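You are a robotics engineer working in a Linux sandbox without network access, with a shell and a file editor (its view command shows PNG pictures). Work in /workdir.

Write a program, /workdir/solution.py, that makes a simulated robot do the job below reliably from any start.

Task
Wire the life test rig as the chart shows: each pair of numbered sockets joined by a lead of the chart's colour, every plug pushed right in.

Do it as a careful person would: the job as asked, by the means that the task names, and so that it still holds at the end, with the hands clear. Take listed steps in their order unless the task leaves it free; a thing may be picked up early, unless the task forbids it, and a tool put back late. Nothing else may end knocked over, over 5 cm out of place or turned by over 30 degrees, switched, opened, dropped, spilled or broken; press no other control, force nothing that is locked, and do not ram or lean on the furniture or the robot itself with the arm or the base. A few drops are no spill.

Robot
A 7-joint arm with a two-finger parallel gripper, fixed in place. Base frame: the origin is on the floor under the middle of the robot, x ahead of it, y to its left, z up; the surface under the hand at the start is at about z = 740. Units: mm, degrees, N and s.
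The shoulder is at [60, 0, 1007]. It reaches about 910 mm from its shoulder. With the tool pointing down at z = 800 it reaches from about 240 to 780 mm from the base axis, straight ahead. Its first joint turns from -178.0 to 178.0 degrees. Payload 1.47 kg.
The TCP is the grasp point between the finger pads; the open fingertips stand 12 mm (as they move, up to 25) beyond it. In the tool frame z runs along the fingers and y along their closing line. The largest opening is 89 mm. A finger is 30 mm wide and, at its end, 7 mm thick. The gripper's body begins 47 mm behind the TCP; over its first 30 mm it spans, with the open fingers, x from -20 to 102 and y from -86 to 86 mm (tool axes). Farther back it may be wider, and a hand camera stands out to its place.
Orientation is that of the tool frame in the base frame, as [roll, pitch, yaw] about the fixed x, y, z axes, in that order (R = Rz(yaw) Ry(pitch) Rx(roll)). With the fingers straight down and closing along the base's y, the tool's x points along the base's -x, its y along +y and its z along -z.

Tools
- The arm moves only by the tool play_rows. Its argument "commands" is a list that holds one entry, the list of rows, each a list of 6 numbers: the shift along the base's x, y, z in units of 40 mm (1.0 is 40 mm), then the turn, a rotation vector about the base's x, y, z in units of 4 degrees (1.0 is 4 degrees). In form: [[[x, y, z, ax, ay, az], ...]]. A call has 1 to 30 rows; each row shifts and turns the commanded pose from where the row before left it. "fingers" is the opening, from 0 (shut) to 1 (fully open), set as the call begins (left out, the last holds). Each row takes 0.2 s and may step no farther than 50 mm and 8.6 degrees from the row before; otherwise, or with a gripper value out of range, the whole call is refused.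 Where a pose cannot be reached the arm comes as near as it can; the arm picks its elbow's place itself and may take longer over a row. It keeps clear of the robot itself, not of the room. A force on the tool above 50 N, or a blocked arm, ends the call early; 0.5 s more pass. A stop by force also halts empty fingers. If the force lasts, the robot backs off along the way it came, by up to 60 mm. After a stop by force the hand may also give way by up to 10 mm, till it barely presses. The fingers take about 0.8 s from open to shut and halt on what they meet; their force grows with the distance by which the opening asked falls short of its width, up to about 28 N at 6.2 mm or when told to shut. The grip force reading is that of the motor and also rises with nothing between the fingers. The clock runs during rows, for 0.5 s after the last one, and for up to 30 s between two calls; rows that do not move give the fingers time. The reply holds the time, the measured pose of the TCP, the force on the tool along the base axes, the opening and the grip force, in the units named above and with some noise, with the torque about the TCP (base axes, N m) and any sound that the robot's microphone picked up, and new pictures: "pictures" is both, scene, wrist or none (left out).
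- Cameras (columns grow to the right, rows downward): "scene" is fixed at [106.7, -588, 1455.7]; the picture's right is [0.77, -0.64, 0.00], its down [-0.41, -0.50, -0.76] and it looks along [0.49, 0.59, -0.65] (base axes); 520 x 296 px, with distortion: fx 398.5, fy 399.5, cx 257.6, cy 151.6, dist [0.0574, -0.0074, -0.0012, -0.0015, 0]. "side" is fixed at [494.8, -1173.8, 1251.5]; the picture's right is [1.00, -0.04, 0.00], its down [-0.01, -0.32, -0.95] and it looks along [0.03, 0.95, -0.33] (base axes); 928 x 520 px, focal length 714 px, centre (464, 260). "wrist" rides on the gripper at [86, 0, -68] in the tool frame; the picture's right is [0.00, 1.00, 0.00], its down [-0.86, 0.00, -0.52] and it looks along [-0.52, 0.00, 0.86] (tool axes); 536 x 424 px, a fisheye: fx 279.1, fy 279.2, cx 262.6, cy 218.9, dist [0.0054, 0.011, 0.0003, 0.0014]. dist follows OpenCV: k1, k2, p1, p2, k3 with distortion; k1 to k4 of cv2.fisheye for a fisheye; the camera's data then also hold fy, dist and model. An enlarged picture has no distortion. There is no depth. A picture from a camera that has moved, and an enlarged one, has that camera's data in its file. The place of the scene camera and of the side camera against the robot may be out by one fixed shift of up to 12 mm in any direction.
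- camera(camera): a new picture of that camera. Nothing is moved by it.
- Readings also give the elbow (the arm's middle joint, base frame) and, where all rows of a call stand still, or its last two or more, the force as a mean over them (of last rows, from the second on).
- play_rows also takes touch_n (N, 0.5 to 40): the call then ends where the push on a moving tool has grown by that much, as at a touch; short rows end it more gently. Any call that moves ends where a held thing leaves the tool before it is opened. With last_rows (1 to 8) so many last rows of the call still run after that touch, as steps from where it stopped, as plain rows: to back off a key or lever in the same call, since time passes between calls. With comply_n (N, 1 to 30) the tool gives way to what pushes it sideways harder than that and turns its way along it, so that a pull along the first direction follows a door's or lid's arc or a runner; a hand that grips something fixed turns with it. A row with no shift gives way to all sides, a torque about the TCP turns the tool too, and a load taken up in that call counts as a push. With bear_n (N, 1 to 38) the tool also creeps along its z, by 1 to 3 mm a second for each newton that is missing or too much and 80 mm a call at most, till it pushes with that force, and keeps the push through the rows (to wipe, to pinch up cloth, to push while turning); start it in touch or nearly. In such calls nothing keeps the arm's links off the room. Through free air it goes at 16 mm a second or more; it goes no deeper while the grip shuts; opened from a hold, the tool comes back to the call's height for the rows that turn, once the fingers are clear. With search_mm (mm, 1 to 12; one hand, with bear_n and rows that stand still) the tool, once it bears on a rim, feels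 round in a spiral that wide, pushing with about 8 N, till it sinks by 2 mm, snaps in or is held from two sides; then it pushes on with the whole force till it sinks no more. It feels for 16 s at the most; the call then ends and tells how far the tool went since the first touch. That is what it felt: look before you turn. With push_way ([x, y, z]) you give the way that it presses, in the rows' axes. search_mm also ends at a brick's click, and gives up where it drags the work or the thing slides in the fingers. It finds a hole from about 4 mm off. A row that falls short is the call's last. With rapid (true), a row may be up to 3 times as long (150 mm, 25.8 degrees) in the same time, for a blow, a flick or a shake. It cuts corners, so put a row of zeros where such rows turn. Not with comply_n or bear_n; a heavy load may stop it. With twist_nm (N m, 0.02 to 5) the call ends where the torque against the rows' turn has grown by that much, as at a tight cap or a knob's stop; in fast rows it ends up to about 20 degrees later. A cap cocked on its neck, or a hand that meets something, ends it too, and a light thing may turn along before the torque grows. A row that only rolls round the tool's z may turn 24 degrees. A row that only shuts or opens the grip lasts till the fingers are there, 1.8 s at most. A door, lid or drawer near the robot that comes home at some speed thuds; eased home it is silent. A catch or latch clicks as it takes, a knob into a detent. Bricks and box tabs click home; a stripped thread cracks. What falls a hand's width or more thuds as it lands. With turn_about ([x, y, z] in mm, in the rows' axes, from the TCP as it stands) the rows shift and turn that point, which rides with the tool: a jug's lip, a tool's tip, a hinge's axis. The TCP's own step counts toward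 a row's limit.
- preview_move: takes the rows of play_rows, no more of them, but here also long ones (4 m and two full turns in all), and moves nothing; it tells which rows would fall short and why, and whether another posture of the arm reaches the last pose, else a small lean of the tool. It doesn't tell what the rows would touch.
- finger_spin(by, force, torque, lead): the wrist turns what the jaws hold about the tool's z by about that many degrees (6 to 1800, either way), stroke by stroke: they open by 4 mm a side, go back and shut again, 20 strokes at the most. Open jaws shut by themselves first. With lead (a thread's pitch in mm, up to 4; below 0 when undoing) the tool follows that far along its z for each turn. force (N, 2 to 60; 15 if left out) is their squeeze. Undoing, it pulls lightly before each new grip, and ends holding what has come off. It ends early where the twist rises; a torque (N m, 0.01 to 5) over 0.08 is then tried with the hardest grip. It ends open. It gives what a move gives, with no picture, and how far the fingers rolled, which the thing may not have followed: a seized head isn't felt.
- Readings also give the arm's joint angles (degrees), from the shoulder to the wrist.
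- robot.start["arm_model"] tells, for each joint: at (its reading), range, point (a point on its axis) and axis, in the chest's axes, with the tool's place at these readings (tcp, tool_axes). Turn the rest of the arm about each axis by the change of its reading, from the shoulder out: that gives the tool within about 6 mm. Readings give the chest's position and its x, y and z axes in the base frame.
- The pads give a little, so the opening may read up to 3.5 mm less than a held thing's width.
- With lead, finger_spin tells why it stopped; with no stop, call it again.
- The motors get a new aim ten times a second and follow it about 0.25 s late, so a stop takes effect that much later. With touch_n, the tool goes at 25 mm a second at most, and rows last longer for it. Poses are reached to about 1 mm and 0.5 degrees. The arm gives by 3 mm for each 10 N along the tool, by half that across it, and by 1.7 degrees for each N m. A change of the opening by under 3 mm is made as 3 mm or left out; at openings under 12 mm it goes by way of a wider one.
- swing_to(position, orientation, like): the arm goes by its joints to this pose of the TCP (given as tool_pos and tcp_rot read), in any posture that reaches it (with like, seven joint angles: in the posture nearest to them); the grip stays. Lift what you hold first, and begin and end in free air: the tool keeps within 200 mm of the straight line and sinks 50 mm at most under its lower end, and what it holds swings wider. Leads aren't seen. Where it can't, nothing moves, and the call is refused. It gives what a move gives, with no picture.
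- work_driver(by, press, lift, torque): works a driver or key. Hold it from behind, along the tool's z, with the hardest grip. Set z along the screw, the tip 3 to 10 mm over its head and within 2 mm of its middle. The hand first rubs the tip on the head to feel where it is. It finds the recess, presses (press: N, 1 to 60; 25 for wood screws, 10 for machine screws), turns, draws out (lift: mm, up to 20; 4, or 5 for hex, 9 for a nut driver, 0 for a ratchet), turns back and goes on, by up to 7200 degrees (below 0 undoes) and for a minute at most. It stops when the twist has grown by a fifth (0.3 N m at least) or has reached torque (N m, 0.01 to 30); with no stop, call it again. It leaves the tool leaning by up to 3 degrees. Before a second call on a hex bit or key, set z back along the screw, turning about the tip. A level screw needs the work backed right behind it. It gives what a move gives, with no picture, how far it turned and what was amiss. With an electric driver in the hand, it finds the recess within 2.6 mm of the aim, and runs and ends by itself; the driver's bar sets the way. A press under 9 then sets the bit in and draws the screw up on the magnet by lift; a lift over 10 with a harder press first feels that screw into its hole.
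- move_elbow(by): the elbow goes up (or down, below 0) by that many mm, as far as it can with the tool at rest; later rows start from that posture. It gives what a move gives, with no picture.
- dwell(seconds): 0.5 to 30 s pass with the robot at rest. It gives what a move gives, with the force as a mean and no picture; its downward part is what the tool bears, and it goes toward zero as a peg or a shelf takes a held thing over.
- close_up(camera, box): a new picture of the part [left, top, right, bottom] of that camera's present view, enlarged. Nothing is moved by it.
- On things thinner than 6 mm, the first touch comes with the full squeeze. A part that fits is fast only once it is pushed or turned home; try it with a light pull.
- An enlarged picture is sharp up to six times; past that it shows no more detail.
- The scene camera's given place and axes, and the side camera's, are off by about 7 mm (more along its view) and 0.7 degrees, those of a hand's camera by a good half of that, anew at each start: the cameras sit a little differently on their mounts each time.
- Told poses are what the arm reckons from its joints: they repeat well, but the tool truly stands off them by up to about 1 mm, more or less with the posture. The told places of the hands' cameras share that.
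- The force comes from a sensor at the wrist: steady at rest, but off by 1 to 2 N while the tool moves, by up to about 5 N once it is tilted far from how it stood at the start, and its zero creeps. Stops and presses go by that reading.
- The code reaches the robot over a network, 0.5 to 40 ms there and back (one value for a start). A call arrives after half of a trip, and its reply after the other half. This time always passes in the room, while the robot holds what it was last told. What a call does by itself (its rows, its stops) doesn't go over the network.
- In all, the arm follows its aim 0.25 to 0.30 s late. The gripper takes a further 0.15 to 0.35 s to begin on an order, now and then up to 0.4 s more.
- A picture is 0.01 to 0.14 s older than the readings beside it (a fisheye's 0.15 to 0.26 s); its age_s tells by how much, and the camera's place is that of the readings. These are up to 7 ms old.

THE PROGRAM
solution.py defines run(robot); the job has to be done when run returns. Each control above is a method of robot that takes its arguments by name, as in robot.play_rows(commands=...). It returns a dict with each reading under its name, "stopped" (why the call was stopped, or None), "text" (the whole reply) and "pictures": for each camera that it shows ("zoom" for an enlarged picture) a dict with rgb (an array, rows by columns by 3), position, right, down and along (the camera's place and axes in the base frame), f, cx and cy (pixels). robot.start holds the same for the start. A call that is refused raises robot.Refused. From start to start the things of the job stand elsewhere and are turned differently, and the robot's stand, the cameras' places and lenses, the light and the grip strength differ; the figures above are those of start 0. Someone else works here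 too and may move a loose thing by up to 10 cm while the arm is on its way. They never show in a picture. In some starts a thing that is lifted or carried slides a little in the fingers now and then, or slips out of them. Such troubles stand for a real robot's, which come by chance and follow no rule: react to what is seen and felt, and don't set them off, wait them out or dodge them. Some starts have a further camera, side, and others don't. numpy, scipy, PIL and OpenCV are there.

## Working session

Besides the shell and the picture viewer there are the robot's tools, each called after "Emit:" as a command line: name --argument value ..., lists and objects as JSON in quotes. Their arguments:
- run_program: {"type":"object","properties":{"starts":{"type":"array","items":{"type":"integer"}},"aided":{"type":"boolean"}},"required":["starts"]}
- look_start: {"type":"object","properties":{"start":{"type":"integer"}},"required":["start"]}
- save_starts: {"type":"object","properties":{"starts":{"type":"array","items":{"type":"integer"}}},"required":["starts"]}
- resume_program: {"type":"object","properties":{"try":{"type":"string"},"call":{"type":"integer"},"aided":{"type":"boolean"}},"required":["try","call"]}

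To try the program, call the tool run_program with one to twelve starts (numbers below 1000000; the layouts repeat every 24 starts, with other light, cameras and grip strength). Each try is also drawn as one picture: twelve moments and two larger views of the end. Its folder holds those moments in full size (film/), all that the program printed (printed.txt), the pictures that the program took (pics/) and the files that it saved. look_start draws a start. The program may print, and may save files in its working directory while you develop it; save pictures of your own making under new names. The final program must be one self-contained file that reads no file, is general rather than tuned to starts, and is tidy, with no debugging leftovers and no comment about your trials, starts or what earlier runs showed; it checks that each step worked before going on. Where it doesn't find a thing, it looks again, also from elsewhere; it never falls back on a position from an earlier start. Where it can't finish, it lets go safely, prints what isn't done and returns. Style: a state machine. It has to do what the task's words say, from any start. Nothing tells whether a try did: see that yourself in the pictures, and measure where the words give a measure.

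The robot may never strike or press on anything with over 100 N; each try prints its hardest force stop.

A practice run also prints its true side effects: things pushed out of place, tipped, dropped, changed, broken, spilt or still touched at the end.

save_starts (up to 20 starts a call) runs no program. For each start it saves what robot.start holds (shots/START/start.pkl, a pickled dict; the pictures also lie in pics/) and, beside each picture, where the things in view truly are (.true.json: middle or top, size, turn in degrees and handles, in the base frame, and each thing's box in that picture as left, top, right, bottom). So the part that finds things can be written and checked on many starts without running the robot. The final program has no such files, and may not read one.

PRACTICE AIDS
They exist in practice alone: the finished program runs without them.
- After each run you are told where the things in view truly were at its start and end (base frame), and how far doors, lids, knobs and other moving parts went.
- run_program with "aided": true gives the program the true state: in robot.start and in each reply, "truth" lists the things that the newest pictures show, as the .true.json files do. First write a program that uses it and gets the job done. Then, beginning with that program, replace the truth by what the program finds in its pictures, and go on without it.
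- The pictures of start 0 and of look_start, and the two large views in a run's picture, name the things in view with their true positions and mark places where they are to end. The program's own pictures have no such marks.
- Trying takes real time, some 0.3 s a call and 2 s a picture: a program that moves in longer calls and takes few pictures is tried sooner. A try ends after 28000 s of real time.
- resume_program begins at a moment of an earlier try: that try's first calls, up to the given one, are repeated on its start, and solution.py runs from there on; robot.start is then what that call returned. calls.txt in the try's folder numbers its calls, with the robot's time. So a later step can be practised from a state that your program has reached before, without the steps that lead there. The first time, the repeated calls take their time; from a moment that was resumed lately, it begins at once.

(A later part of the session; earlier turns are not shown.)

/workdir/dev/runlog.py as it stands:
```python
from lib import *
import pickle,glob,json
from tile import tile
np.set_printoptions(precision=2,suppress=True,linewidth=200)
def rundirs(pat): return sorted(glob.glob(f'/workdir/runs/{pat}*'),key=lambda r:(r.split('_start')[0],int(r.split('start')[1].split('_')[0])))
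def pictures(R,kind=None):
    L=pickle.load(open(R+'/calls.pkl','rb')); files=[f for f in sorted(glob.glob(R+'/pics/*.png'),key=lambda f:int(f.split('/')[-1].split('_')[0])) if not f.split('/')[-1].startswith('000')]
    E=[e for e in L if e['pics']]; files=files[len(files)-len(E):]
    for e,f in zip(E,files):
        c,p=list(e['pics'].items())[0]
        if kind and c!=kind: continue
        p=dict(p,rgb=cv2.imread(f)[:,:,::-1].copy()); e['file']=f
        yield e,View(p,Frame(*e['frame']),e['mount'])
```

View /workdir/dev/t.png

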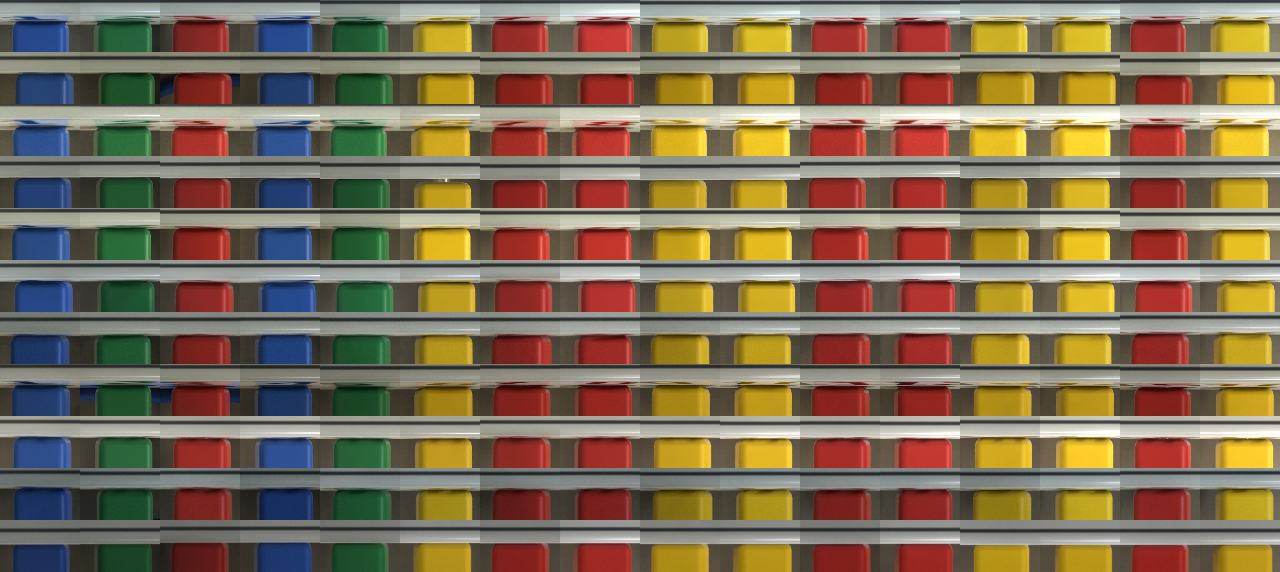

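```bash
cd /workdir/dev && ls && cat src/60_arm.py
```

```text
ba.py
ba0.pkl
base.py
build.sh
cam.py
chain.py
charts.pkl
clean_v6.py
coarse.py
coarse2.py
d1.py
d10.py
d11.py
d12.py
d13.py
d2.py
d20.py
d21.py
d22.py
d23.py
d24.py
d25.py
d26.py
d3.py
d30.py
d31.py
d32.py
d33.py
d34.py
d35.py
d36.py
d37.py
d38.py
d39.py
d4.py
d40.py
d41.py
d5.py
d6.py
d7.py
d8.py
d9.py
dbg.py
depths.pkl
e1.py
e40.py
e41.py
e42.py
e43.py
e44.py
e45.py
ed5.py
ext.npy
h1.py
h2.pkl
h2.py
h3.py
h4.py
lib.py
m_scene_0.png
m_scene_1.png
m_side_0.png
m_side_1.png
m_wrist_0.png
m_wrist_1.png
m_wrist_2.png
mkchart.py
mkres.py
mkzoom.py
mont.py
pic.py
rect.py
res.py
runlog.py
show.py
src
src_v1
src_v2
src_v3
src_v4
src_v5
src_v6
src_v7
src_v8
t.png
t0.png
t1.png
t_cal.py
t_cal2.py
t_cal3.py
t_cal4.py
t_deep.py
t_drop.py
t_end.py
t_guess.py
t_guess2.py
t_ins.py
t_push.py
t_setup.py
t_survey.py
tile.py
two.py
zm.py
zooms.pkl
# ---------------------------------------------------------------- the arm

class Setback(Exception):
    """A step didn't go as it should."""


class Arm:
    """Moves the hand through poses given in self.frame and keeps the latest readings."""

    ROW_TIME, MAX_ROWS, TURN_PER_ROW = 0.2, 30, 8.0
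    GIVE = 0.8  # mm for each N
    LIGHT_PUSH = 8

    def __init__(self, robot):
        self.robot, self.frame, self.mount = robot, Frame(), np.zeros(6)
        model = robot.start["arm_model"]
        points, tool_z = np.array(model["point"]), np.array(model["tool_axes"])[2]
        wrist = np.array(model["tcp"]) - points[5]
        self.shoulder = points[1] + robot.start["chest position"]
        self.span = np.linalg.norm(points[3] - points[1]) + np.linalg.norm(points[5] - points[3])
        self.hand_length = wrist @ tool_z
        self.hand_offset = np.linalg.norm(wrist - self.hand_length * tool_z)
        self.reply = robot.start
        self.aim = self.start_place, self.start_axes = self.measured()
        self.start_view = View(robot.start["pictures"]["wrist"], Frame())

    def measured(self):
        """The tool's place and axes in the base frame."""
        turn = Rotation.from_euler("xyz", self.reply["tcp_rot"], degrees=True)
        return np.array(self.reply["tool_pos"], float), turn.as_matrix()

    def bearing(self, point):
        """The direction from the shoulder to point."""
        way = point[:3] - self.frame.from_base(self.shoulder)
        return np.degrees(np.arctan2(way[1], way[0]))

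    def as_pose(self, place, axes):
        """The pose in self.frame, with the heading unwound as the last joint is."""
        upright = self.frame.axes.T @ axes * [1, -1, -1]
        heading, pitch, roll = Rotation.from_matrix(upright).as_euler("ZYX", degrees=True)
        point = self.frame.from_base(place)
        wound = self.bearing(point) - self.reply["joint angles"][6]
        return pose(*point, wound + wrap(heading - wound), roll, -pitch)

    @property
    def pose(self):
        return self.as_pose(*self.aim)

    @property
    def true_pose(self):
        return self.as_pose(*self.measured())

    @property
    def force(self):
        return np.array(self.reply["ft_force"]) @ self.frame.axes

    @property
    def width(self):
        return self.reply["width"]

    @property
    def heard_snap(self):
        return "snap" in (self.reply.get("heard") or "")

    def unwound(self, p):
        """Pose p with the heading that keeps the last joint inside its range."""
        bearing = self.bearing(p)
        return pose(*p[:3], bearing + wrap(p[3] - bearing), *p[4:])

    def spare_reach(self, p):
        along = tool_axes(p)[:, 2]
        way = p[:3] - self.frame.from_base(self.shoulder)
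        outward = way - (way @ along) * along
        wrist = way - self.hand_length * along - self.hand_offset * outward / np.linalg.norm(outward)
        return self.span - np.linalg.norm(wrist)

    def within_reach(self, p, spare=20.0):
        """Pose p, leant outward as far as it takes to reach it."""
        side = np.radians(self.bearing(p) - p[3])
        for lean in range(70):
            leant = p + pose(0, 0, 0, 0, lean * np.sin(side), lean * np.cos(side))
            if self.spare_reach(leant) > spare:
                break
        return leant

    def play(self, poses, rest=0, opening=None, **options):
        """One row to each pose, then rest rows. False if they were ended at rest or by a touch."""
        if opening is not None:
            options["fingers"] = opening / FULL_OPENING
        aims = [(self.frame.to_base(p[:3]), self.frame.axes @ tool_axes(p)) for p in poses]
        aims += [aims[-1] if aims else self.aim] * rest
        for first in range(0, len(aims), self.MAX_ROWS):
            rows, aim = [], self.aim
            for place, axes in aims[first:first + self.MAX_ROWS]:
                turn = Rotation.from_matrix(axes @ aim[1].T).as_rotvec(degrees=True)
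                rows.append([*((place - aim[0]) / 40).tolist(), *(turn / 4).tolist()])
                aim = place, axes
            self.reply = self.robot.play_rows(commands=[rows], **options)
            self.aim = aim
            if self.reply["stopped"] and ("touch_n" in options or not poses):
                self.aim = self.measured()
                return False
            self.check_arrival()
        return True

    def check_arrival(self):
        short = np.linalg.norm(self.measured()[0] - self.aim[0]) - self.GIVE * np.linalg.norm(self.force)
        if self.reply["stopped"] or "out of reach" in self.reply["text"] or short > 30:
            self.aim = self.measured()
            raise Setback(self.reply["stopped"] or "the arm fell short")

    def move(self, *waypoints, speed=200.0, rest=0, **options):
        """Go through the waypoints in straight lines, easing in and out at each."""
        poses, start = [], self.pose
        for end in map(self.unwound, waypoints):
            change = end - start
            rows = max(np.linalg.norm(change[:3]) / (speed * self.ROW_TIME),
                       (abs(change[3]) + np.linalg.norm(change[4:])) / self.TURN_PER_ROW)
            shares = np.cumsum([0.5] + [1.0] * int(rows) + [0.5])
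            poses += [self.within_reach(start + change * share / shares[-1], 4) for share in shares[:-1]] + [end]
            start = end
        return self.play(poses, rest, **options)

    def swing(self, p):
        """Go by the joints to pose p, with the elbow straight above the arm."""
        p = self.unwound(p)
        bearing = self.bearing(p)
        place, axes = self.frame.to_base(p[:3]), self.frame.axes @ tool_axes(p)
        self.reply = self.robot.swing_to(
            position=place.tolist(),
            orientation=Rotation.from_matrix(axes).as_euler("xyz", degrees=True).tolist(),
            like=[float(bearing + self.frame.yaw), 10, 0, 100, 0, 70, float(bearing - p[3])])
        self.aim = place, axes
        self.check_arrival()

    def raise_elbow(self):
        """Rows let the elbow drift sideways; bring it back before a joint reaches its end."""
        if abs(self.reply["joint angles"][2]) > 25:
            self.swing(self.pose)

    def feel_in(self, search):
        """Push lightly along X and feel round for a hole.

        The hand creeps as it feels, so its aim is only known again once a touch has stopped it."""
        if self.play([], rest=4, bear_n=self.LIGHT_PUSH, search_mm=search, push_way=self.frame.axes[:, 0].tolist()):
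            self.move(self.pose + pose(30, 0, 0), speed=10, touch_n=3)

    def press(self, line, limit):
        """Push along X on the line through this pose, up to this force, then let go.

        The arm sags under the push, which would jam a plug, so each step steers against that.
        A plug snaps just short of its seat: returns whether it then bore more than had moved it."""
        p, idle, hardest, enough = self.pose, self.force, self.LIGHT_PUSH, np.inf
        for _ in range(int(limit / 1.5)):
            force, off = self.force - idle, line - self.true_pose
            if self.heard_snap:
                enough = hardest + 7
            hardest = max(hardest, -force[0])
            if hardest > min(enough, limit):
                break
            p = p + pose(2.5, 0.3 * force[1], 0.3 * force[2] + 0.8 * off[2] + 0.5, 0, 0, 0.8 * off[5])
            self.play([p], rest=1)
        self.move(self.true_pose, rest=2, opening=APPROACH_OPENING)
        return hardest > enough

    def picture(self, camera="wrist"):
        return self.robot.camera(camera=camera)["pictures"][camera]

    def view(self):
        return View(self.picture(), self.frame, self.mount)

    def close_view(self, point, half_size):
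        """An enlarged view about point, half_size pixels of the wrist picture each way."""
        p = self.true_pose
        tool_point = (point - p[:3]) @ tool_axes(p)
        u, v = self.start_view.project(self.start_place + self.start_axes @ tool_point)
        box = [int(u - half_size), int(v - half_size), int(u + half_size), int(v + half_size)]
        return View(self.robot.close_up(camera="wrist", box=box)["pictures"]["zoom"], self.frame, self.mount)
```

```bash
cd /workdir/dev && cat src/70_job.py
```

```text
# ---------------------------------------------------------------- the job

TRAVEL_HEIGHT = 170.0    # the empty hand clears the rig
LOW_HEIGHT = 62.0        # a held plug clears those that are in
HANG_HEIGHT = 430.0      # a lead hanging from the hand clears the rig
LAY_LINE = -85.0         # where a lead's free end is laid down before the panel
BEHIND_RIG = (RIG_DEPTH + 5, 450, -600, 600)
BEFORE_RIG = (-280, -8, -520, 560)
ON_RIG = (-8, RIG_DEPTH + 5, -520, 520)
SETBACKS_ALLOWED = 14    # for each link, and for getting ready


class Job:
    """The state machine: each state is a method that returns the next one.

    A lead is taken by one plug, lifted over the rig and laid out along the panel on the way
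    to its first socket; then its other plug is picked off the table. A lead that offers no
    plug to take is first laid out by any hold near one; a lead whose second plug lands badly
    is pulled out and laid again."""

    def __init__(self, robot):
        self.arm = Arm(robot)
        self.table = None      # its colour, known once the sockets are found
        self.links = []        # (colour, lower socket, higher socket), from right to left
        self.link = None       # the one in hand
        self.hold = None       # where its lead is taken
        self.taken = set()     # sockets that have their plug
        self.home = set()      # those whose plug is right in
        self.checked = set()   # those that have been inspected since the last setback
        self.misses = []       # places where a grasp has failed
        self.setbacks = Counter()

    def run(self):
        state = self.find_rig
        while state:
            try:
                state = state()
            except (Setback, self.arm.robot.Refused) as setback:
                print(f"{state.__name__}: {setback}")
                self.setbacks[self.link] += 1
                state = self.recover if self.setbacks[self.link] < 2 * SETBACKS_ALLOWED else None
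        self.report()

    # ------------------------------------------------------------ helpers

    def hop(self, p, **options):
        """Take the empty hand over everything to pose p."""
        arm = self.arm
        arm.move(*(arm.within_reach(pose(*q[:2], max(q[2], TRAVEL_HEIGHT), *q[3:])) for q in (arm.pose, p)))
        arm.raise_elbow()
        arm.move(p, rest=2, **options)

    def look_from(self, p, opening=FULL_OPENING):
        self.hop(self.arm.within_reach(p), opening=opening)
        return Sight(self.arm.view(), self.table)

    def look_at(self, x, y, height, pitch=0.0):
        """Look down from above (x, y), or from as near to it as keeps the hand off the wall."""
        y = np.clip(y + self.sidestep, -RIG_LENGTH / 2 - 50, RIG_LENGTH / 2)
        return self.look_from(camera_at(np.clip(x, -120, 280), y, height, 0, pitch))

    def look_before_rig(self, y):
        return self.look_at(-20 - self.sidestep, y, 300)

    def look_behind_rig(self, y):
        return self.look_at(190 - self.sidestep, y, 300, 16)

    @property
    def sidestep(self):
        """After a setback, things are looked at from a little elsewhere."""
        return (0, 25, -15, 40)[self.setbacks[self.link] % 4]

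    @property
    def holding(self):
        """Whether the fingers are shut on the hold and nothing else. A plug may be held by its edges."""
        arm, hold = self.arm, self.hold
        if hold is None or arm.reply["grip_force"] < 10:
            return False
        widest = hold.opening - (8.2 if hold.clutter > 20 else 3.5)
        if hold.is_plug:
            return PLUG_WIDTH - 1.8 < arm.width < min(widest, 1.5 * PLUG_WIDTH)
        return 1.2 < arm.width < widest

    def anchor(self, link):
        """The place of the link's plug that is in, if just one is."""
        numbers = self.taken.intersection(link[1:])
        return socket_place(numbers.pop()) - [PLUG_LENGTH / 2, 0, 0] if len(numbers) == 1 else None

    def plan_grasp(self, hold):
        """The cost and pose of the most upright grasp that fits, or None."""
        misses = sum(np.linalg.norm(place - hold.place) < 10 for place in self.misses)
        if misses > 1 or hold.clutter > 300:
            return None
        steepest = 24 if hold.place[2] > CABLE_WIDTH else 4
        for roll in sorted(range(-steepest, steepest + 1, 2), key=abs):
            p = grasp_pose(hold, roll)
            room = clearance(p, hold.opening, self.chart_foot, self.taken)
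            if room > 4 and self.arm.spare_reach(p) > 8:
                return hold.doubt + abs(roll) / 4 + hold.clutter / 30 + max(0, 15 - room) / 10 + 4 * misses, p
        return None

    def best_of(self, holds):
        """The hold that is easiest to take, or None."""
        plans = [(plan[0], i) for i, hold in enumerate(holds) if (plan := self.plan_grasp(hold))]
        return holds[min(plans)[1]] if plans else None

    def in_socket(self, sight, place):
        """Whether what seems to lie at place is a plug in a socket."""
        seen = sight.view.at_height(place, SOCKET_HEIGHT)
        return -PLUG_LENGTH - 10 < seen[0] < 10 and any(abs(seen[1] - socket_place(n)[1]) < 12 for n in self.taken)

    def loose_plugs(self, colour):
        """The plugs of this colour that lie on the table in the latest sights."""
        return distinct([plug for sight, area in self.sights for plug in find_plugs(sight, colour, area)
                         if not self.in_socket(sight, plug.place)])

    # ------------------------------------------------------------ getting ready

    def find_rig(self):
        """Make out the rig from where the hand began, since the arm hides little of it there."""
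        arm, pictures = self.arm, self.arm.robot.start["pictures"]
        if self.setbacks[None]:
            arm.swing(arm.as_pose(arm.start_place + [0, 3 * self.sidestep, 50], arm.start_axes))
            arm.play([], rest=2, opening=FULL_OPENING)
            arm.frame = guess_rig([arm.picture(camera) for camera in pictures])
        else:
            arm.frame = guess_rig([pictures["scene"], pictures["wrist"]])
        return self.find_sockets

    def find_sockets(self):
        arm = self.arm
        shoulder = arm.frame.from_base(arm.shoulder)
        self.side = 1 if shoulder[1] < 0 else -1
        aside = 0.3 * (-84 - shoulder[0]) + self.sidestep
        arm.swing(camera_at(-170 - self.sidestep, shoulder[1] + self.side * aside, 320, 180))
        arm.play([], rest=2, opening=FULL_OPENING)
        match = match_socket_row(arm.view())
        if match is None:
            raise Setback("the row of sockets isn't seen")
        arm.frame = arm.frame.moved(*match)
        self.table = table_colour(arm.view())
        return self.calibrate

    def calibrate(self):
        arm, pictures, shift = self.arm, [], self.sidestep / 3
        for y, heading in ((230, 160), (300, 90), (-120, 90), (120, -90), (-300, -90), (-230, -160)):
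            arm.move(camera_at(-125, self.side * y + shift, 190 + 2 * shift, self.side * heading), rest=2)
            pictures.append(arm.picture())
        fit = fit_rig_and_mount(pictures, arm.frame)
        if fit is None:
            raise Setback("the views of the sockets don't agree")
        arm.frame, arm.mount = fit
        return self.touch_table

    def touch_table(self):
        arm = self.arm
        spot = pose(LAY_LINE, -self.side * 120 + self.sidestep, FINGER_REACH, -self.side * 90)
        arm.move(spot + pose(0, 0, 14), rest=1, opening=PLUG_WIDTH)
        if arm.move(spot - pose(0, 0, 14), speed=6, touch_n=3) or arm.true_pose[2] > FINGER_REACH + 10:
            raise Setback("the table isn't felt")
        arm.frame = arm.frame.moved([0, 0, arm.true_pose[2] - FINGER_REACH - 0.2], 0)
        arm.move(spot + pose(0, 0, 150), opening=FULL_OPENING)
        return self.read_chart

    def read_chart(self):
        arm, readings = self.arm, []
        for x, y, z in ((20, 20, 300), (50, 50, 280), (0, 0, 330), (70, 30, 300), (20, 60, 260)):
            arm.move(camera_at(x, -self.side * (y + self.sidestep), z, -self.side * 160, -30), rest=2)
            view = arm.view()
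            foot = find_chart_foot(view, self.table)
            links = None if foot is None else read_chart(view, foot, self.table)
            if links and set(links) in readings:
                arm.swing(camera_at(-20, -self.side * 170, 300, 0))
                self.chart_foot, self.links = foot, sorted(links, key=lambda link: -link[2])
                return self.survey
            readings.append(set(links or ()))
        raise Setback("the chart can't be read")

    # ------------------------------------------------------------ choosing what to take

    def survey(self):
        """Look over the sockets and check the plugs that are in."""
        self.sides = (1, -1) if self.arm.pose[1] > 0 else (-1, 1)
        sights = [self.look_before_rig(170 * side) for side in self.sides]
        self.sights = [(sight, BEFORE_RIG) for sight in sights]
        for link in self.links:
            for number in self.taken.intersection(link[1:]):
                sight = min(sights, key=lambda sight: slant(sight.view, socket_place(number)))
                gap = plug_gap(sight, link[0], number)
                doubtful = (gap is None or gap > 1.5) and number not in self.checked
                if (doubtful or number not in self.home) and self.setbacks[link] < SETBACKS_ALLOWED:
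                    self.link, self.socket = link, number
                    return self.inspect_plug
        return self.choose_link

    def choose_link(self):
        """Finish a lead that is begun; else take a stray, or the next one that lies uncovered."""
        todo = [link for link in self.links
                if not self.taken.issuperset(link[1:]) and self.setbacks[link] < SETBACKS_ALLOWED]
        if not todo:
            return self.park
        for self.link in todo:
            if self.anchor(self.link) is not None:
                return self.find_second_plug
        self.link = todo[0]
        self.sights += [(self.look_behind_rig(-200 * side), BEHIND_RIG) for side in self.sides]
        choices, stray = [], False
        for colour, link in {link[0]: link for link in reversed(todo)}.items():
            plugs, turn = self.loose_plugs(colour), self.links.index(link) - self.links.index(todo[0])
            for plug in filter(self.may_lift, plugs):
                stray |= turn == 0 and plug.place[0] < 0
                if plan := self.plan_grasp(plug):
                    cost = plan[0] + 2 * curls_right(plug, plugs)
                    choices.append(((plug.place[0] > 0, turn > 1, not plug.on_top, turn, cost), link, plug))
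        if not choices:
            return self.find_other_hold
        (behind_rig, too_early, covered, turn, _), link, self.hold = min(choices, key=lambda choice: choice[0])
        if behind_rig and (stray or too_early or covered and turn > 0):
            return self.find_other_hold
        self.link, self.socket = link, link[2]
        return self.look_closely

    def may_lift(self, hold):
        """Whether hold can't be on a lead that has a plug in."""
        return not any(link[0] == hold.colour and self.anchor(link) is not None and hold.place[0] < RIG_DEPTH
                       for link in self.links)

    def find_other_hold(self):
        """No plug seems free: look from nearer, for a plug or any other hold on a lead."""
        colour, self.socket, visited = self.link[0], self.link[2], []
        lumps = [place for sight, area in self.sights + [(sight, ON_RIG) for sight, _ in self.sights]
                 for place in find_lumps(sight, colour, area)
                 if not self.in_socket(sight, place) and not on_chart(place, self.chart_foot)]
        for lump in lumps:
            if any(inside(lump, area) for area in visited):
                continue
            visited.append(area_about(lump, 60))
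            sight = self.look_at(*lump[:2], 220)
            plugs = [plug for plug in find_plugs(sight, colour, visited[-1]) if not self.in_socket(sight, plug.place)]
            others = [nose_hold(sight, plug) for plug in plugs]
            others += [hold for place in find_lumps(sight, colour, visited[-1]) if not self.in_socket(sight, place)
                       for hold in follow_cable(sight, colour, place, 50) + heap_holds(sight, colour, place)
                       if not self.among_wired(hold)]
            for holds, state in ((plugs, self.look_closely), (others, self.grasp)):
                self.hold = self.best_of([hold for hold in holds if self.may_lift(hold)])
                if self.hold:
                    return state
        raise Setback(f"no {colour} lead is seen that can be taken")

    def among_wired(self, hold):
        """Whether hold lies where a wired lead of its colour may run."""
        return any(colour == hold.colour and a in self.taken
                   and inside(hold.place, (-200, 0, socket_place(b)[1] - 40, socket_place(a)[1] + 40))
                   for colour, a, b in self.links)

    def find_second_plug(self):
        colour, anchor = self.link[0], self.anchor(self.link)
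        for aside in (150, 30):
            self.sights = [(self.look_before_rig(anchor[1] + aside), BEFORE_RIG)]
            plugs = [plug for plug in self.loose_plugs(colour) if np.linalg.norm(plug.place - anchor) < LEAD_LENGTH]
            if len(plugs) > 1:
                plugs = [plug for plug in plugs if self.sights[0][0].joins(colour, anchor, plug.place)]
            self.hold = self.best_of(plugs) if len(plugs) == 1 else None
            if self.hold:
                (self.socket,) = set(self.link[1:]) - self.taken
                return self.look_closely
        return self.unplug

    def look_closely(self):
        """Find the plug again from just above it; it may have been moved."""
        for _ in range(3):
            before = self.hold
            sight = self.look_from(self.plan_grasp(before)[1] + pose(0, 0, 60), before.opening)
            self.hold = self.best_of(find_plugs(sight, before.colour, area_about(before.place, 20), 0.25))
            if self.hold is None:
                break
            if abs(wrap(self.hold.heading - before.heading)) < 25:
                return self.grasp
        self.misses.append(before.place)
        raise Setback(f"the {before.colour} plug can't be taken where it was seen")

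    # ------------------------------------------------------------ handling a lead

    def close_on_hold(self, p):
        arm = self.arm
        arm.move(p + pose(0, 0, 22), rest=2, opening=self.hold.opening)
        arm.move(p, speed=25, rest=1, touch_n=5)
        if arm.true_pose[2] > p[2] + 5:
            raise Setback("something is under the fingers")
        arm.play([], rest=4, opening=0)
        if not self.holding:
            raise Setback(f"the fingers didn't close on just the {self.hold.colour} lead")
        self.grip = np.array([PLUG_AHEAD, 0, (self.hold.place - arm.true_pose[:3]) @ tool_axes(p)[:, 2]])

    def grasp(self):
        p = self.rest_pose = self.plan_grasp(self.hold)[1]
        self.misses.append(self.hold.place)
        if not self.hold.is_plug:
            self.hop(self.arm.within_reach(p + pose(0, 0, 60)), opening=self.hold.opening)
        self.close_on_hold(p)
        return self.carry_lead if self.anchor(self.link) is None else self.bring_plug

    def unplug(self):
        """Take the lead by the plug that is in, to lay its other end down anew."""
        arm = self.arm
        self.setbacks[self.link] += 1
        self.hold = Hold(self.link[0], self.anchor(self.link), 0.0, True, 0.0)
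        (self.socket,) = self.taken.intersection(self.link[1:])
        p = socket_pose(self.socket, BODY_GRIP)
        self.hop(p + pose(0, 0, 60), opening=APPROACH_OPENING)
        self.close_on_hold(p)
        self.home.discard(self.socket)
        arm.move(p - pose(60, 0, 0), speed=20)
        if not self.holding or arm.true_pose[0] > p[0] - 50:
            arm.move(arm.true_pose)
            raise Setback("the plug didn't come out")
        self.taken.discard(self.socket)
        self.rest_pose = pose(LAY_LINE, p[1], FINGER_REACH)
        return self.carry_lead

    def carry_lead(self):
        """Lift the lead clear, and let its free end down on the table to the left of the socket."""
        arm, here = self.arm, self.arm.pose
        x, y = LAY_LINE - self.sidestep / 2, min(socket_place(self.socket)[1] + 275, RIG_LENGTH / 2 + 20)
        lift = [arm.within_reach(pose(*here[:2], z, here[3])) for z in (TRAVEL_HEIGHT, HANG_HEIGHT)]
        if not arm.move(here + pose(0, 0, 30), *lift, speed=130, touch_n=10):
            raise Setback("the lead has caught on something or left the fingers")
        arm.move(arm.within_reach(pose(x, y, HANG_HEIGHT, -90)), speed=130)
        self.rest_pose = pose(x, y - 165, FINGER_REACH, -90)
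        arm.raise_elbow()
        arm.play([], rest=3)
        descent = (((0, 335), (65, 275), (165, 190), (255, 110), (295, 80)) if self.hold.is_plug
                   else ((0, 355), (15, 290), (50, 160), (135, 70)))
        arm.move(*(arm.within_reach(pose(x, y - along, z, -90)) for along, z in descent), speed=130)
        self.misses.clear()
        self.setbacks[self.link] += not self.hold.is_plug
        return self.bring_plug if self.hold.is_plug else self.put_down

    def bring_plug(self):
        """Come to the socket from well before it, so that the cable's slack bows away from the panel."""
        arm, y = self.arm, socket_place(self.socket)[1]
        arm.move(pose(*arm.pose[:2], max(arm.pose[2], LOW_HEIGHT), *arm.pose[3:]),
                 pose(-125, y, LOW_HEIGHT), pose(-55, y, LOW_HEIGHT), speed=120, rest=2)
        hand = arm.true_pose
        view = arm.close_view(hand[:3] + tool_axes(hand) @ [PLUG_AHEAD + 6, 0, 20], 75)
        seat = fit_held_plug(Sight(view, self.table), self.link[0], hand, self.grip, arm.width)
        if seat is None or not self.holding:
            raise Setback("the plug has slid in the fingers")
        self.seated = socket_pose(self.socket, *seat)
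        if clearance(self.seated, APPROACH_OPENING, self.chart_foot, ()) < 1.5:
            raise Setback("the plug sits too far back in the fingers")
        return self.insert

    def put_down(self):
        """Lay what is held on the table, to be taken anew."""
        arm, here, spot = self.arm, self.arm.pose, self.rest_pose + pose(0, 0, 4)
        self.hold = None
        arm.move(*(arm.within_reach(pose(*q[:2], max(here[2], LOW_HEIGHT), *q[3:])) for q in (here, spot)),
                 spot + pose(0, 0, 25), speed=120)
        arm.move(spot, speed=25, touch_n=4)
        arm.play([], rest=3, opening=APPROACH_OPENING)
        return self.survey

    def insert(self):
        """Feel the pin into the socket with a light push, then press the plug in."""
        arm, seated = self.arm, self.seated
        tip = (socket_place(self.socket) + [PIN_LENGTH, 0, 0] - seated[:3]) @ tool_axes(seated)
        for search, least_depth in ((4, 5), (8, 3)):
            arm.move(seated - pose(PIN_LENGTH + 12, 0, 0), speed=80)
            arm.move(seated - pose(PIN_LENGTH + 3, 0, 0), speed=25, rest=1)
            arm.feel_in(search)
            hand = arm.true_pose
            depth, _, height = hand[:3] + tool_axes(hand) @ tip
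            if arm.heard_snap or depth > least_depth + abs(height - SOCKET_HEIGHT) / 3:
                self.taken.add(self.socket)
                if not arm.press(seated + pose(0, 0, height - SOCKET_HEIGHT), 28):
                    return self.push_home
                self.home.add(self.socket)
                return self.withdraw
        arm.move(seated - pose(PIN_LENGTH + 20, 0, 0), speed=60)
        raise Setback(f"the pin doesn't find socket {self.socket}")

    def push_home(self):
        """Press on the plug's shoulders, with the fingers loosely round its cable."""
        arm, seated = self.arm, socket_pose(self.socket, SHOULDER_GRIP)
        arm.move(seated - pose(14, 0, 0), speed=50)
        arm.play([], rest=3, opening=8)
        arm.move(seated - pose(9, 0, 0), speed=25, rest=1)
        if arm.press(seated, 40) or -1 < arm.true_pose[0] - seated[0] < 3:
            self.home.add(self.socket)
        return self.withdraw

    def withdraw(self):
        self.arm.move(self.arm.pose + pose(-2, 0, 40), speed=100)
        self.hold = None
        return self.find_second_plug if self.socket in self.home and self.anchor(self.link) is not None else self.survey

    def inspect_plug(self):
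        """Look closely at a plug that may not be right in."""
        place = socket_place(self.socket)
        gap = plug_gap(self.look_from(camera_at(-25, place[1] + self.sidestep / 2, 190, 0)), self.link[0], self.socket)
        self.setbacks[self.link] += 1
        self.checked.add(self.socket)
        self.home.discard(self.socket)
        if gap is None:
            self.taken.discard(self.socket)
        elif gap <= 1:
            self.home.add(self.socket)
        else:
            self.hop(socket_pose(self.socket, SHOULDER_GRIP) + pose(-14, 0, 30), opening=APPROACH_OPENING)
            return self.push_home
        return self.survey

    # ------------------------------------------------------------ setbacks and the end

    def recover(self):
        """Free the hand and begin again from what is seen."""
        arm = self.arm
        self.checked.clear()
        if self.holding and self.socket not in self.taken:
            return self.put_down
        arm.play([], rest=3, opening=max(arm.width, APPROACH_OPENING))
        arm.move(arm.within_reach(pose(*arm.pose[:2], max(arm.pose[2], 200), arm.pose[3])), speed=100)
        if self.links:
            return self.survey
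        if self.setbacks[None] >= SETBACKS_ALLOWED:
            return None
        return self.find_rig if self.table is None else self.find_sockets

    def park(self):
        self.hop(pose(-100, 0, 300), opening=FULL_OPENING)
        return None

    def report(self):
        undone = [f"{colour} {a}-{b}" for colour, a, b in self.links if not self.home.issuperset((a, b))]
        if not self.links:
            print("Not done: nothing is wired, as the rig or its chart couldn't be made out.")
        elif undone:
            print("Not done:", ", ".join(undone))
        else:
            print("All leads are wired as the chart shows.")


def run(robot):
    Job(robot).run()
```

```bash
cd /workdir/dev && cat d23.py dbg.py t_end.py; ls -d /workdir/*/041* ; grep -n "" /workdir/*/041_start7017/trace.txt | head -150 | cut -c1-150 | tail -100
```

```text
from runlog import *
import sys
for a in sys.argv[1:]:
    r,lo,hi=a.split(':'); L=pickle.load(open(rundirs(r)[0]+'/calls.pkl','rb'))
    for e in L:
        if int(lo)<=e['n']<=int(hi) and not e['pics']:
            y=e['reply']; F=np.array(y['ft_force'])@turn_z(e['frame'][1])
            print(e['n'],e['state'][:8],e['call'][:5],len(e['kw'].get('commands',[[]])[0]),{k:round(v,2) for k,v in e['kw'].items() if k in('fingers','touch_n')},e['hand'].round(0),'F',F.round(0),'w',y['width'],'g',y['grip_force'],(y['stopped'] or '')[:60],np.round(y['joint angles']).astype(int) if 1 else '')
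    print()


# ======== development hooks
import pickle as _pk, time as _tm, functools as _ft
np.set_printoptions(precision=1,suppress=True,linewidth=200,legacy='1.25')
_LOG=[]; _OUT=[]; _SEEN=[]; _print=print
def _say(*a): _OUT.append(' '.join(str(x) for x in a))
def print(*a): _say('!!',*a); _SEEN.append('!')
_KEEP=('table','grip','link','links','chart_foot','taken','home','misses','setbacks','socket','side','rest_pose')
class _Rob:
    def __init__(s,r): s._r=r; s.start=r.start; s.Refused=r.Refused; s.n=0; s.job=None
    def __getattr__(s,k):
        f=getattr(s._r,k)
        def g(**kw):
            r=f(**kw); s.n+=1; j=s.job
            e=dict(n=s.n,call=k,kw=kw,state=getattr(j,'_state',''),reply={a:b for a,b in r.items() if a!='pictures'},
                   pics={c:{a:b for a,b in p.items() if a!='rgb'} for c,p in r.get('pictures',{}).items()},
                   frame=(j.arm.frame.origin,j.arm.frame.yaw),mount=j.arm.mount,hand=j.arm.true_pose,
                   job=_pk.loads(_pk.dumps({a:getattr(j,a,None) for a in _KEEP})),hold=dict(vars(j.hold)) if getattr(j,'hold',None) else None)
            _LOG.append(e)
            if (r.get('stopped') or r.get('heard')) and e['state']!='touch_table': _say('   #%d'%s.n,(r.get('stopped') or '')[8:70],'|',r.get('heard'),r.get('the tool went since the first touch',''),r.get('ft_force',''))
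            return r
        return g
def _spy(name,fmt):
    f=globals()[name]
    def g(*a):
        r=f(*a); t=fmt(a,r)
        if t: _say('  ',t)
        return r
    globals()[name]=g
_spy('fit_held_plug',lambda a,r:(r is None or abs(r[0][0]-6)>2 or r[1] or a[4]>13.6) and f'grip seen {r and r[0]} droop {r and round(r[1],1)} exp {a[3]} w {a[4]}')
_GAPS=[]
_spy('plug_gap',lambda a,r:_GAPS.append((a[2],r)))
def _wrap(name):
    f=getattr(Job,name)
    @_ft.wraps(f)
    def g(job):
        a=job.arm; rob=a.robot; n=rob.n; job._state=name; x=''; _GAPS.clear(); _SEEN.append(name)
        try: return f(job)
        finally:
            h=getattr(job,'hold',None)
            if name in('choose_link','find_second_plug','look_closely','find_other_hold') and h:
                pl=job.plan_grasp(h) if name!='unplug' else None; x=f'{job.link} {"plug" if h.is_plug else "CABLE"} {h.place[:2]} h={h.heading:.0f} d={h.doubt:.1f} clut={h.clutter} top={h.on_top} roll={pl and pl[1][4]}'
            if name=='grasp': x=f'w={a.width} z={a.true_pose[2]:.1f}'
            if name in('insert','push_home'): x=f'{job.socket} at {a.true_pose-(job.seated if name=="insert" else socket_pose(job.socket,SHOULDER_GRIP))} Fmax {min(np.array(e["reply"]["ft_force"])@a.frame.axes[:,0] for e in _LOG[n-rob.n:] if "ft_force" in e["reply"]):.0f}'
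            if name in('grasp','insert'): x+=f' J {np.round(a.reply["joint angles"]).astype(int)[[0,2,6]]}'
            if _GAPS: x='gaps '+' '.join(f'{k}:{g}' for k,g in sorted(_GAPS,key=lambda t:t[0]))
            if name=='touch_table': x=f'{a.frame.origin} {a.frame.yaw:.2f} {a.mount}'
            _say(f'#{n+1}-{rob.n} t={a.reply["time_s"]:.0f} {name} {x}')
    setattr(Job,name,g)
for _n in 'find_rig find_sockets calibrate touch_table read_chart survey choose_link find_second_plug find_other_hold look_closely grasp carry_lead bring_plug put_down unplug insert push_home withdraw inspect_plug recover park'.split(): _wrap(_n)
def _go(job):
    t0=_tm.time()
    try: job.run()
    finally:
        open('trace.txt','w').write('\n'.join(_OUT)); _pk.dump(_LOG,open('calls.pkl','wb')); c=Counter(_SEEN)
        _print('home',len(job.home),{k:c[k] for k in('drop','find_other_hold','unplug','put_down','push_home','inspect_plug','recover') if c[k]},'real %.0f s'%(_tm.time()-t0))
def run(robot):
    rob=_Rob(robot); job=Job(rob); rob.job=job; _go(job)

def run(robot):
    rob=_Rob(robot); job=Job(rob); rob.job=job; _go(job); arm=job.arm; ims=[]
    for n in range(1,17):
        s=socket_place(n)
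        if n%2: job.hop(camera_at(-3,s[1]-21,175,0,12),opening=40)
        v=arm.close_view(s-[8,0,0],45)
        ims.append(v.sample(v.rgb,plane(s,[-1,0,0],[0,-1,0],np.arange(-5,8,.25),np.arange(-10,10,.25)))[:,:,::-1])
    job.park()
    cv2.imwrite('seats.png',np.hstack(ims))
/workdir/runs/041_start7011
/workdir/runs/041_start7012
/workdir/runs/041_start7015
/workdir/runs/041_start7016
/workdir/runs/041_start7017
/workdir/runs/041_start7019
/workdir/runs/041_start7021
/workdir/runs/041_start7022
/workdir/runs/041_start7024
/workdir/runs/041_start7027
/workdir/runs/041_start7028
/workdir/runs/041_start7031
50:#186-186 t=370 withdraw 
51:#187-189 t=375 find_second_plug ('yellow', 10, 13) plug [-83.7  21.8] h=66 d=0.8 clut=0 top=True roll=0.0
52:#190-192 t=380 look_closely ('yellow', 10, 13) plug [-84.   21.8] h=66 d=1.4 clut=0 top=False roll=0.0
53:#193-195 t=385 grasp w=12.7 z=25.4 J [  4   0 -56]
54:#196-197 t=389 bring_plug 
55:   #200 in row 4: it sank and bears again, or is held from two sides;  | None [5.7, -0.6, 0.6] [-0.6, 0.0, -0.3]
56:   #206  | snap  [-15.4, 1.3, -0.4]
57:#198-209 t=405 insert 10 at [-0.4  0.1 -0.2  0.1 -0.  -0.1] Fmax -24 J [-10   1  -3]
58:#210-210 t=406 withdraw 
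59:#211-217 t=416 survey gaps 10:0.0 12:0.0 13:0.0 14:0.0 15:-0.5 16:-0.5
60:#218-223 t=425 choose_link ('red', 8, 11) plug [267.4 -64.9] h=96 d=1.0 clut=0 top=True roll=0.0
61:#224-226 t=433 look_closely ('red', 8, 11) plug [267.9 -66.2] h=95 d=1.3 clut=0 top=False roll=0.0
62:#227-229 t=439 grasp w=12.7 z=26.2 J [ -9   1 -98]
63:#230-233 t=468 carry_lead 
64:#234-235 t=473 bring_plug 
65:   #238 in row 4: it sank and bears again, or is held from two sides;  | None [5.2, -0.1, 0.6] [-1.2, 0.2, 0.0]
66:   #244  | snap  [-12.6, 1.2, -3.1]
67:#236-248 t=489 insert 11 at [-1.3  0.9 -0.9 -0.4  0.3 -0.4] Fmax -26 J [ 28 -41 -19]
68:#249-249 t=491 withdraw 
69:#250-252 t=496 find_second_plug ('red', 8, 11) plug [-86.8 116.9] h=69 d=0.8 clut=0 top=True roll=0.0
70:#253-256 t=502 look_closely ('red', 8, 11) plug [-87.2 116.4] h=68 d=1.4 clut=0 top=False roll=0.0
71:#257-259 t=507 grasp w=13.3 z=25.4 J [ 24  -4 -44]
72:#260-261 t=512 bring_plug 
73:   #264 in row 4: it sank and bears again, or is held from two sides;  | None [5.9, -0.5, 0.5] [-1.0, 0.3, -0.2]
74:   #268  | snap  [-11.8, 1.6, 1.1]
75:#262-272 t=526 insert 8 at [ 0.2 -0.2 -0.1  0.3 -0.1 -0.3] Fmax -20 J [ 9 -5  8]
76:#273-273 t=527 withdraw 
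77:#274-279 t=537 survey gaps 8:0.0 10:0.0 11:0.0 12:0.0 13:0.0 14:0.0 15:0.0 16:-0.5
78:#280-286 t=546 choose_link ('yellow', 6, 9) plug [ 265.3 -293. ] h=129 d=1.3 clut=0 top=True roll=-6.0
79:#287-289 t=555 look_closely ('yellow', 6, 9) plug [ 265.8 -293.9] h=128 d=1.6 clut=0 top=False roll=-6.0
80:#290-292 t=560 grasp w=12.7 z=29.0 J [ -30    5 -152]
81:#293-297 t=592 carry_lead 
82:#298-299 t=596 bring_plug 
83:   #302 in row 4: it sank and bears again, or is held from two sides;  | None [6.0, -0.6, 0.4] [-1.2, -0.7, -0.6]
84:   #307  | snap  [-14.0, 0.4, -0.8]
85:#300-311 t=612 insert 9 at [-1.5  1.  -1.5 -0.  -0.2 -0. ] Fmax -25 J [ 38 -39  -4]
86:#312-312 t=613 withdraw 
87:#313-315 t=618 find_second_plug ('yellow', 6, 9) plug [-75.7 204.8] h=67 d=0.8 clut=0 top=True roll=0.0
88:#316-318 t=624 look_closely ('yellow', 6, 9) plug [-76.5 204.6] h=66 d=1.3 clut=0 top=False roll=0.0
89:#319-321 t=629 grasp w=13.3 z=25.8 J [ 57 -26 -40]
90:#322-323 t=633 bring_plug 
91:   #326 in row 4: it sank and bears again, or is held from two sides;  | snap [4.6, -0.9, 0.8] [-0.6, 0.2, -1.4]
92:#324-331 t=649 insert 6 at [-2.  -0.3 -0.3  0.7  0.4 -0.7] Fmax -17 J [ 48 -32   9]
93:#332-332 t=650 withdraw 
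94:#333-339 t=661 survey gaps 6:0.5 8:0.0 9:0.0 10:0.0 11:0.0 12:0.0 13:0.0 14:-0.5 15:0.0 16:-0.5
95:#340-346 t=670 choose_link ('red', 3, 7) plug [152.9 310.5] h=-79 d=0.8 clut=0 top=True roll=0.0
96:#347-349 t=677 look_closely ('red', 3, 7) plug [153.3 310.2] h=-79 d=1.2 clut=0 top=False roll=0.0
97:#350-352 t=683 grasp w=12.7 z=26.1 J [ 35 -13 104]
98:#353-356 t=709 carry_lead 
99:#357-358 t=714 bring_plug 
100:   #361 in row 4: it sank and bears again, or is held from two sides;  | None [5.5, -1.5, 0.6] [-2.5, -0.2, -0.2]
101:   #366  | snap  [-17.4, 2.3, -2.0]
102:#359-370 t=735 insert 7 at [-1.  -0.9 -1.5  0.1  2.6 -0.1] Fmax -28 J [ 50 -40  -1]
103:#371-371 t=737 withdraw 
104:#372-374 t=742 find_second_plug ('red', 3, 7) plug [-94.5 323. ] h=72 d=1.0 clut=0 top=True roll=0.0
105:#375-377 t=747 look_closely ('red', 3, 7) plug [-94.7 322.7] h=72 d=1.3 clut=0 top=False roll=0.0
106:#378-380 t=752 grasp w=13.3 z=25.6 J [ 64 -20 -33]
107:#381-382 t=756 bring_plug 
108:   #385 in row 4: it sank and bears again, or is held from two sides;  | None [5.8, -0.4, 0.8] [-0.9, -0.3, -1.2]
109:   #389  | snap  [-9.9, 0.7, -2.5]
110:#383-393 t=770 insert 3 at [-0.6 -0.2 -0.   0.6 -1.1 -0.1] Fmax -23 J [ 62 -33  21]
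111:#394-394 t=772 withdraw 
112:#395-402 t=783 survey gaps 3:0.0 6:0.5 7:0.0 8:-0.5 9:0.0 10:0.5 11:0.5 12:0.5 13:0.0 14:0.0 15:0.0 16:0.0
113:#403-409 t=793 choose_link ('blue', 1, 4) plug [155.4 133.4] h=-129 d=0.8 clut=0 top=True roll=0.0
114:#410-413 t=801 look_closely ('blue', 1, 4) plug [155.9 134.1] h=-128 d=1.5 clut=0 top=False roll=0.0
115:#414-416 t=806 grasp w=12.7 z=25.9 J [ 20  -9 141]
116:#417-420 t=834 carry_lead 
117:#421-422 t=838 bring_plug 
118:   #425 in row 4: it sank and bears again, or is held from two sides;  | snap [4.8, -1.2, 0.6] [-0.8, -0.2, -1.0]
119:#423-431 t=855 insert 4 at [-1.3  0.3 -0.8  0.6 -0.1 -0.6] Fmax -18 J [31 -6 27]
120:#432-432 t=856 withdraw 
121:#433-435 t=861 find_second_plug ('blue', 1, 4) plug [-76.7 348. ] h=42 d=0.7 clut=0 top=True roll=0.0
122:#436-438 t=866 look_closely ('blue', 1, 4) plug [-77.6 347.1] h=42 d=1.4 clut=0 top=False roll=0.0
123:#439-441 t=871 grasp w=13.3 z=25.7 J [41  3  9]
124:#442-443 t=874 bring_plug 
125:   #446 in row 4: it sank and bears again, or is held from two sides;  | snap [4.9, -0.4, 0.4] [-1.0, -0.3, -1.0]
126:#444-452 t=890 insert 1 at [-0.9  0.2 -0.1  0.6 -1.6 -0. ] Fmax -16 J [40 -3 42]
127:#453-453 t=891 withdraw 
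128:#454-460 t=902 survey gaps 1:0.0 3:0.0 4:0.0 6:0.5 7:0.0 8:0.0 9:0.0 10:0.0 11:0.0 12:0.0 13:0.0 14:0.0 15:0.0 16:0.0
129:#461-467 t=911 choose_link ('green', 2, 5) plug [160.   5.] h=-56 d=1.4 clut=0 top=True roll=0.0
130:#468-470 t=916 look_closely ('green', 2, 5) plug [159.    6.1] h=-55 d=1.4 clut=0 top=False roll=0.0
131:#471-473 t=922 grasp w=12.7 z=25.8 J [ 12 -14  52]
132:#474-477 t=950 carry_lead 
133:#478-479 t=954 bring_plug 
134:   #482 in row 4: it sank and bears again, or is held from two sides;  | None [6.3, -0.8, 0.6] [-0.3, -0.1, -1.3]
135:   #486  | snap  [-10.0, 0.9, -1.2]
136:#480-489 t=967 insert 5 at [-0.9  0.8 -0.   0.3 -0.8 -0.1] Fmax -18 J [ 45 -24  19]
137:#490-490 t=969 withdraw 
138:#491-493 t=974 find_second_plug ('green', 2, 5) plug [-95.5 349.7] h=60 d=0.8 clut=0 top=True roll=0.0
139:#494-496 t=978 look_closely ('green', 2, 5) plug [-96.2 349.2] h=59 d=1.4 clut=0 top=False roll=0.0
140:#497-499 t=984 grasp w=12.7 z=25.7 J [ 54  -9 -14]
141:#500-501 t=988 bring_plug 
142:   #504 in row 4: it sank and bears again, or is held from two sides;  | None [5.3, -1.2, 0.8] [-0.5, 0.2, -1.2]
143:   #511  | snap  [-17.8, 1.9, -2.0]
144:#502-515 t=1008 insert 2 at [-0.9 -0.6  0.1  1.3 -0.2 -0.3] Fmax -29 J [ 52 -19  28]
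145:#516-516 t=1009 withdraw 
146:#517-523 t=1020 survey gaps 1:-0.5 2:0.0 3:0.0 4:-0.5 5:0.0 6:0.5 7:-0.5 8:0.0 9:0.0 10:0.0 11:0.0 12:0.0 13:-0.5 14:-0.5 15:0.0 16:-0.5
147:#524-523 t=1020 choose_link 
148:#524-525 t=1024 park 
149:!! All leads are wired as the chart shows.
```

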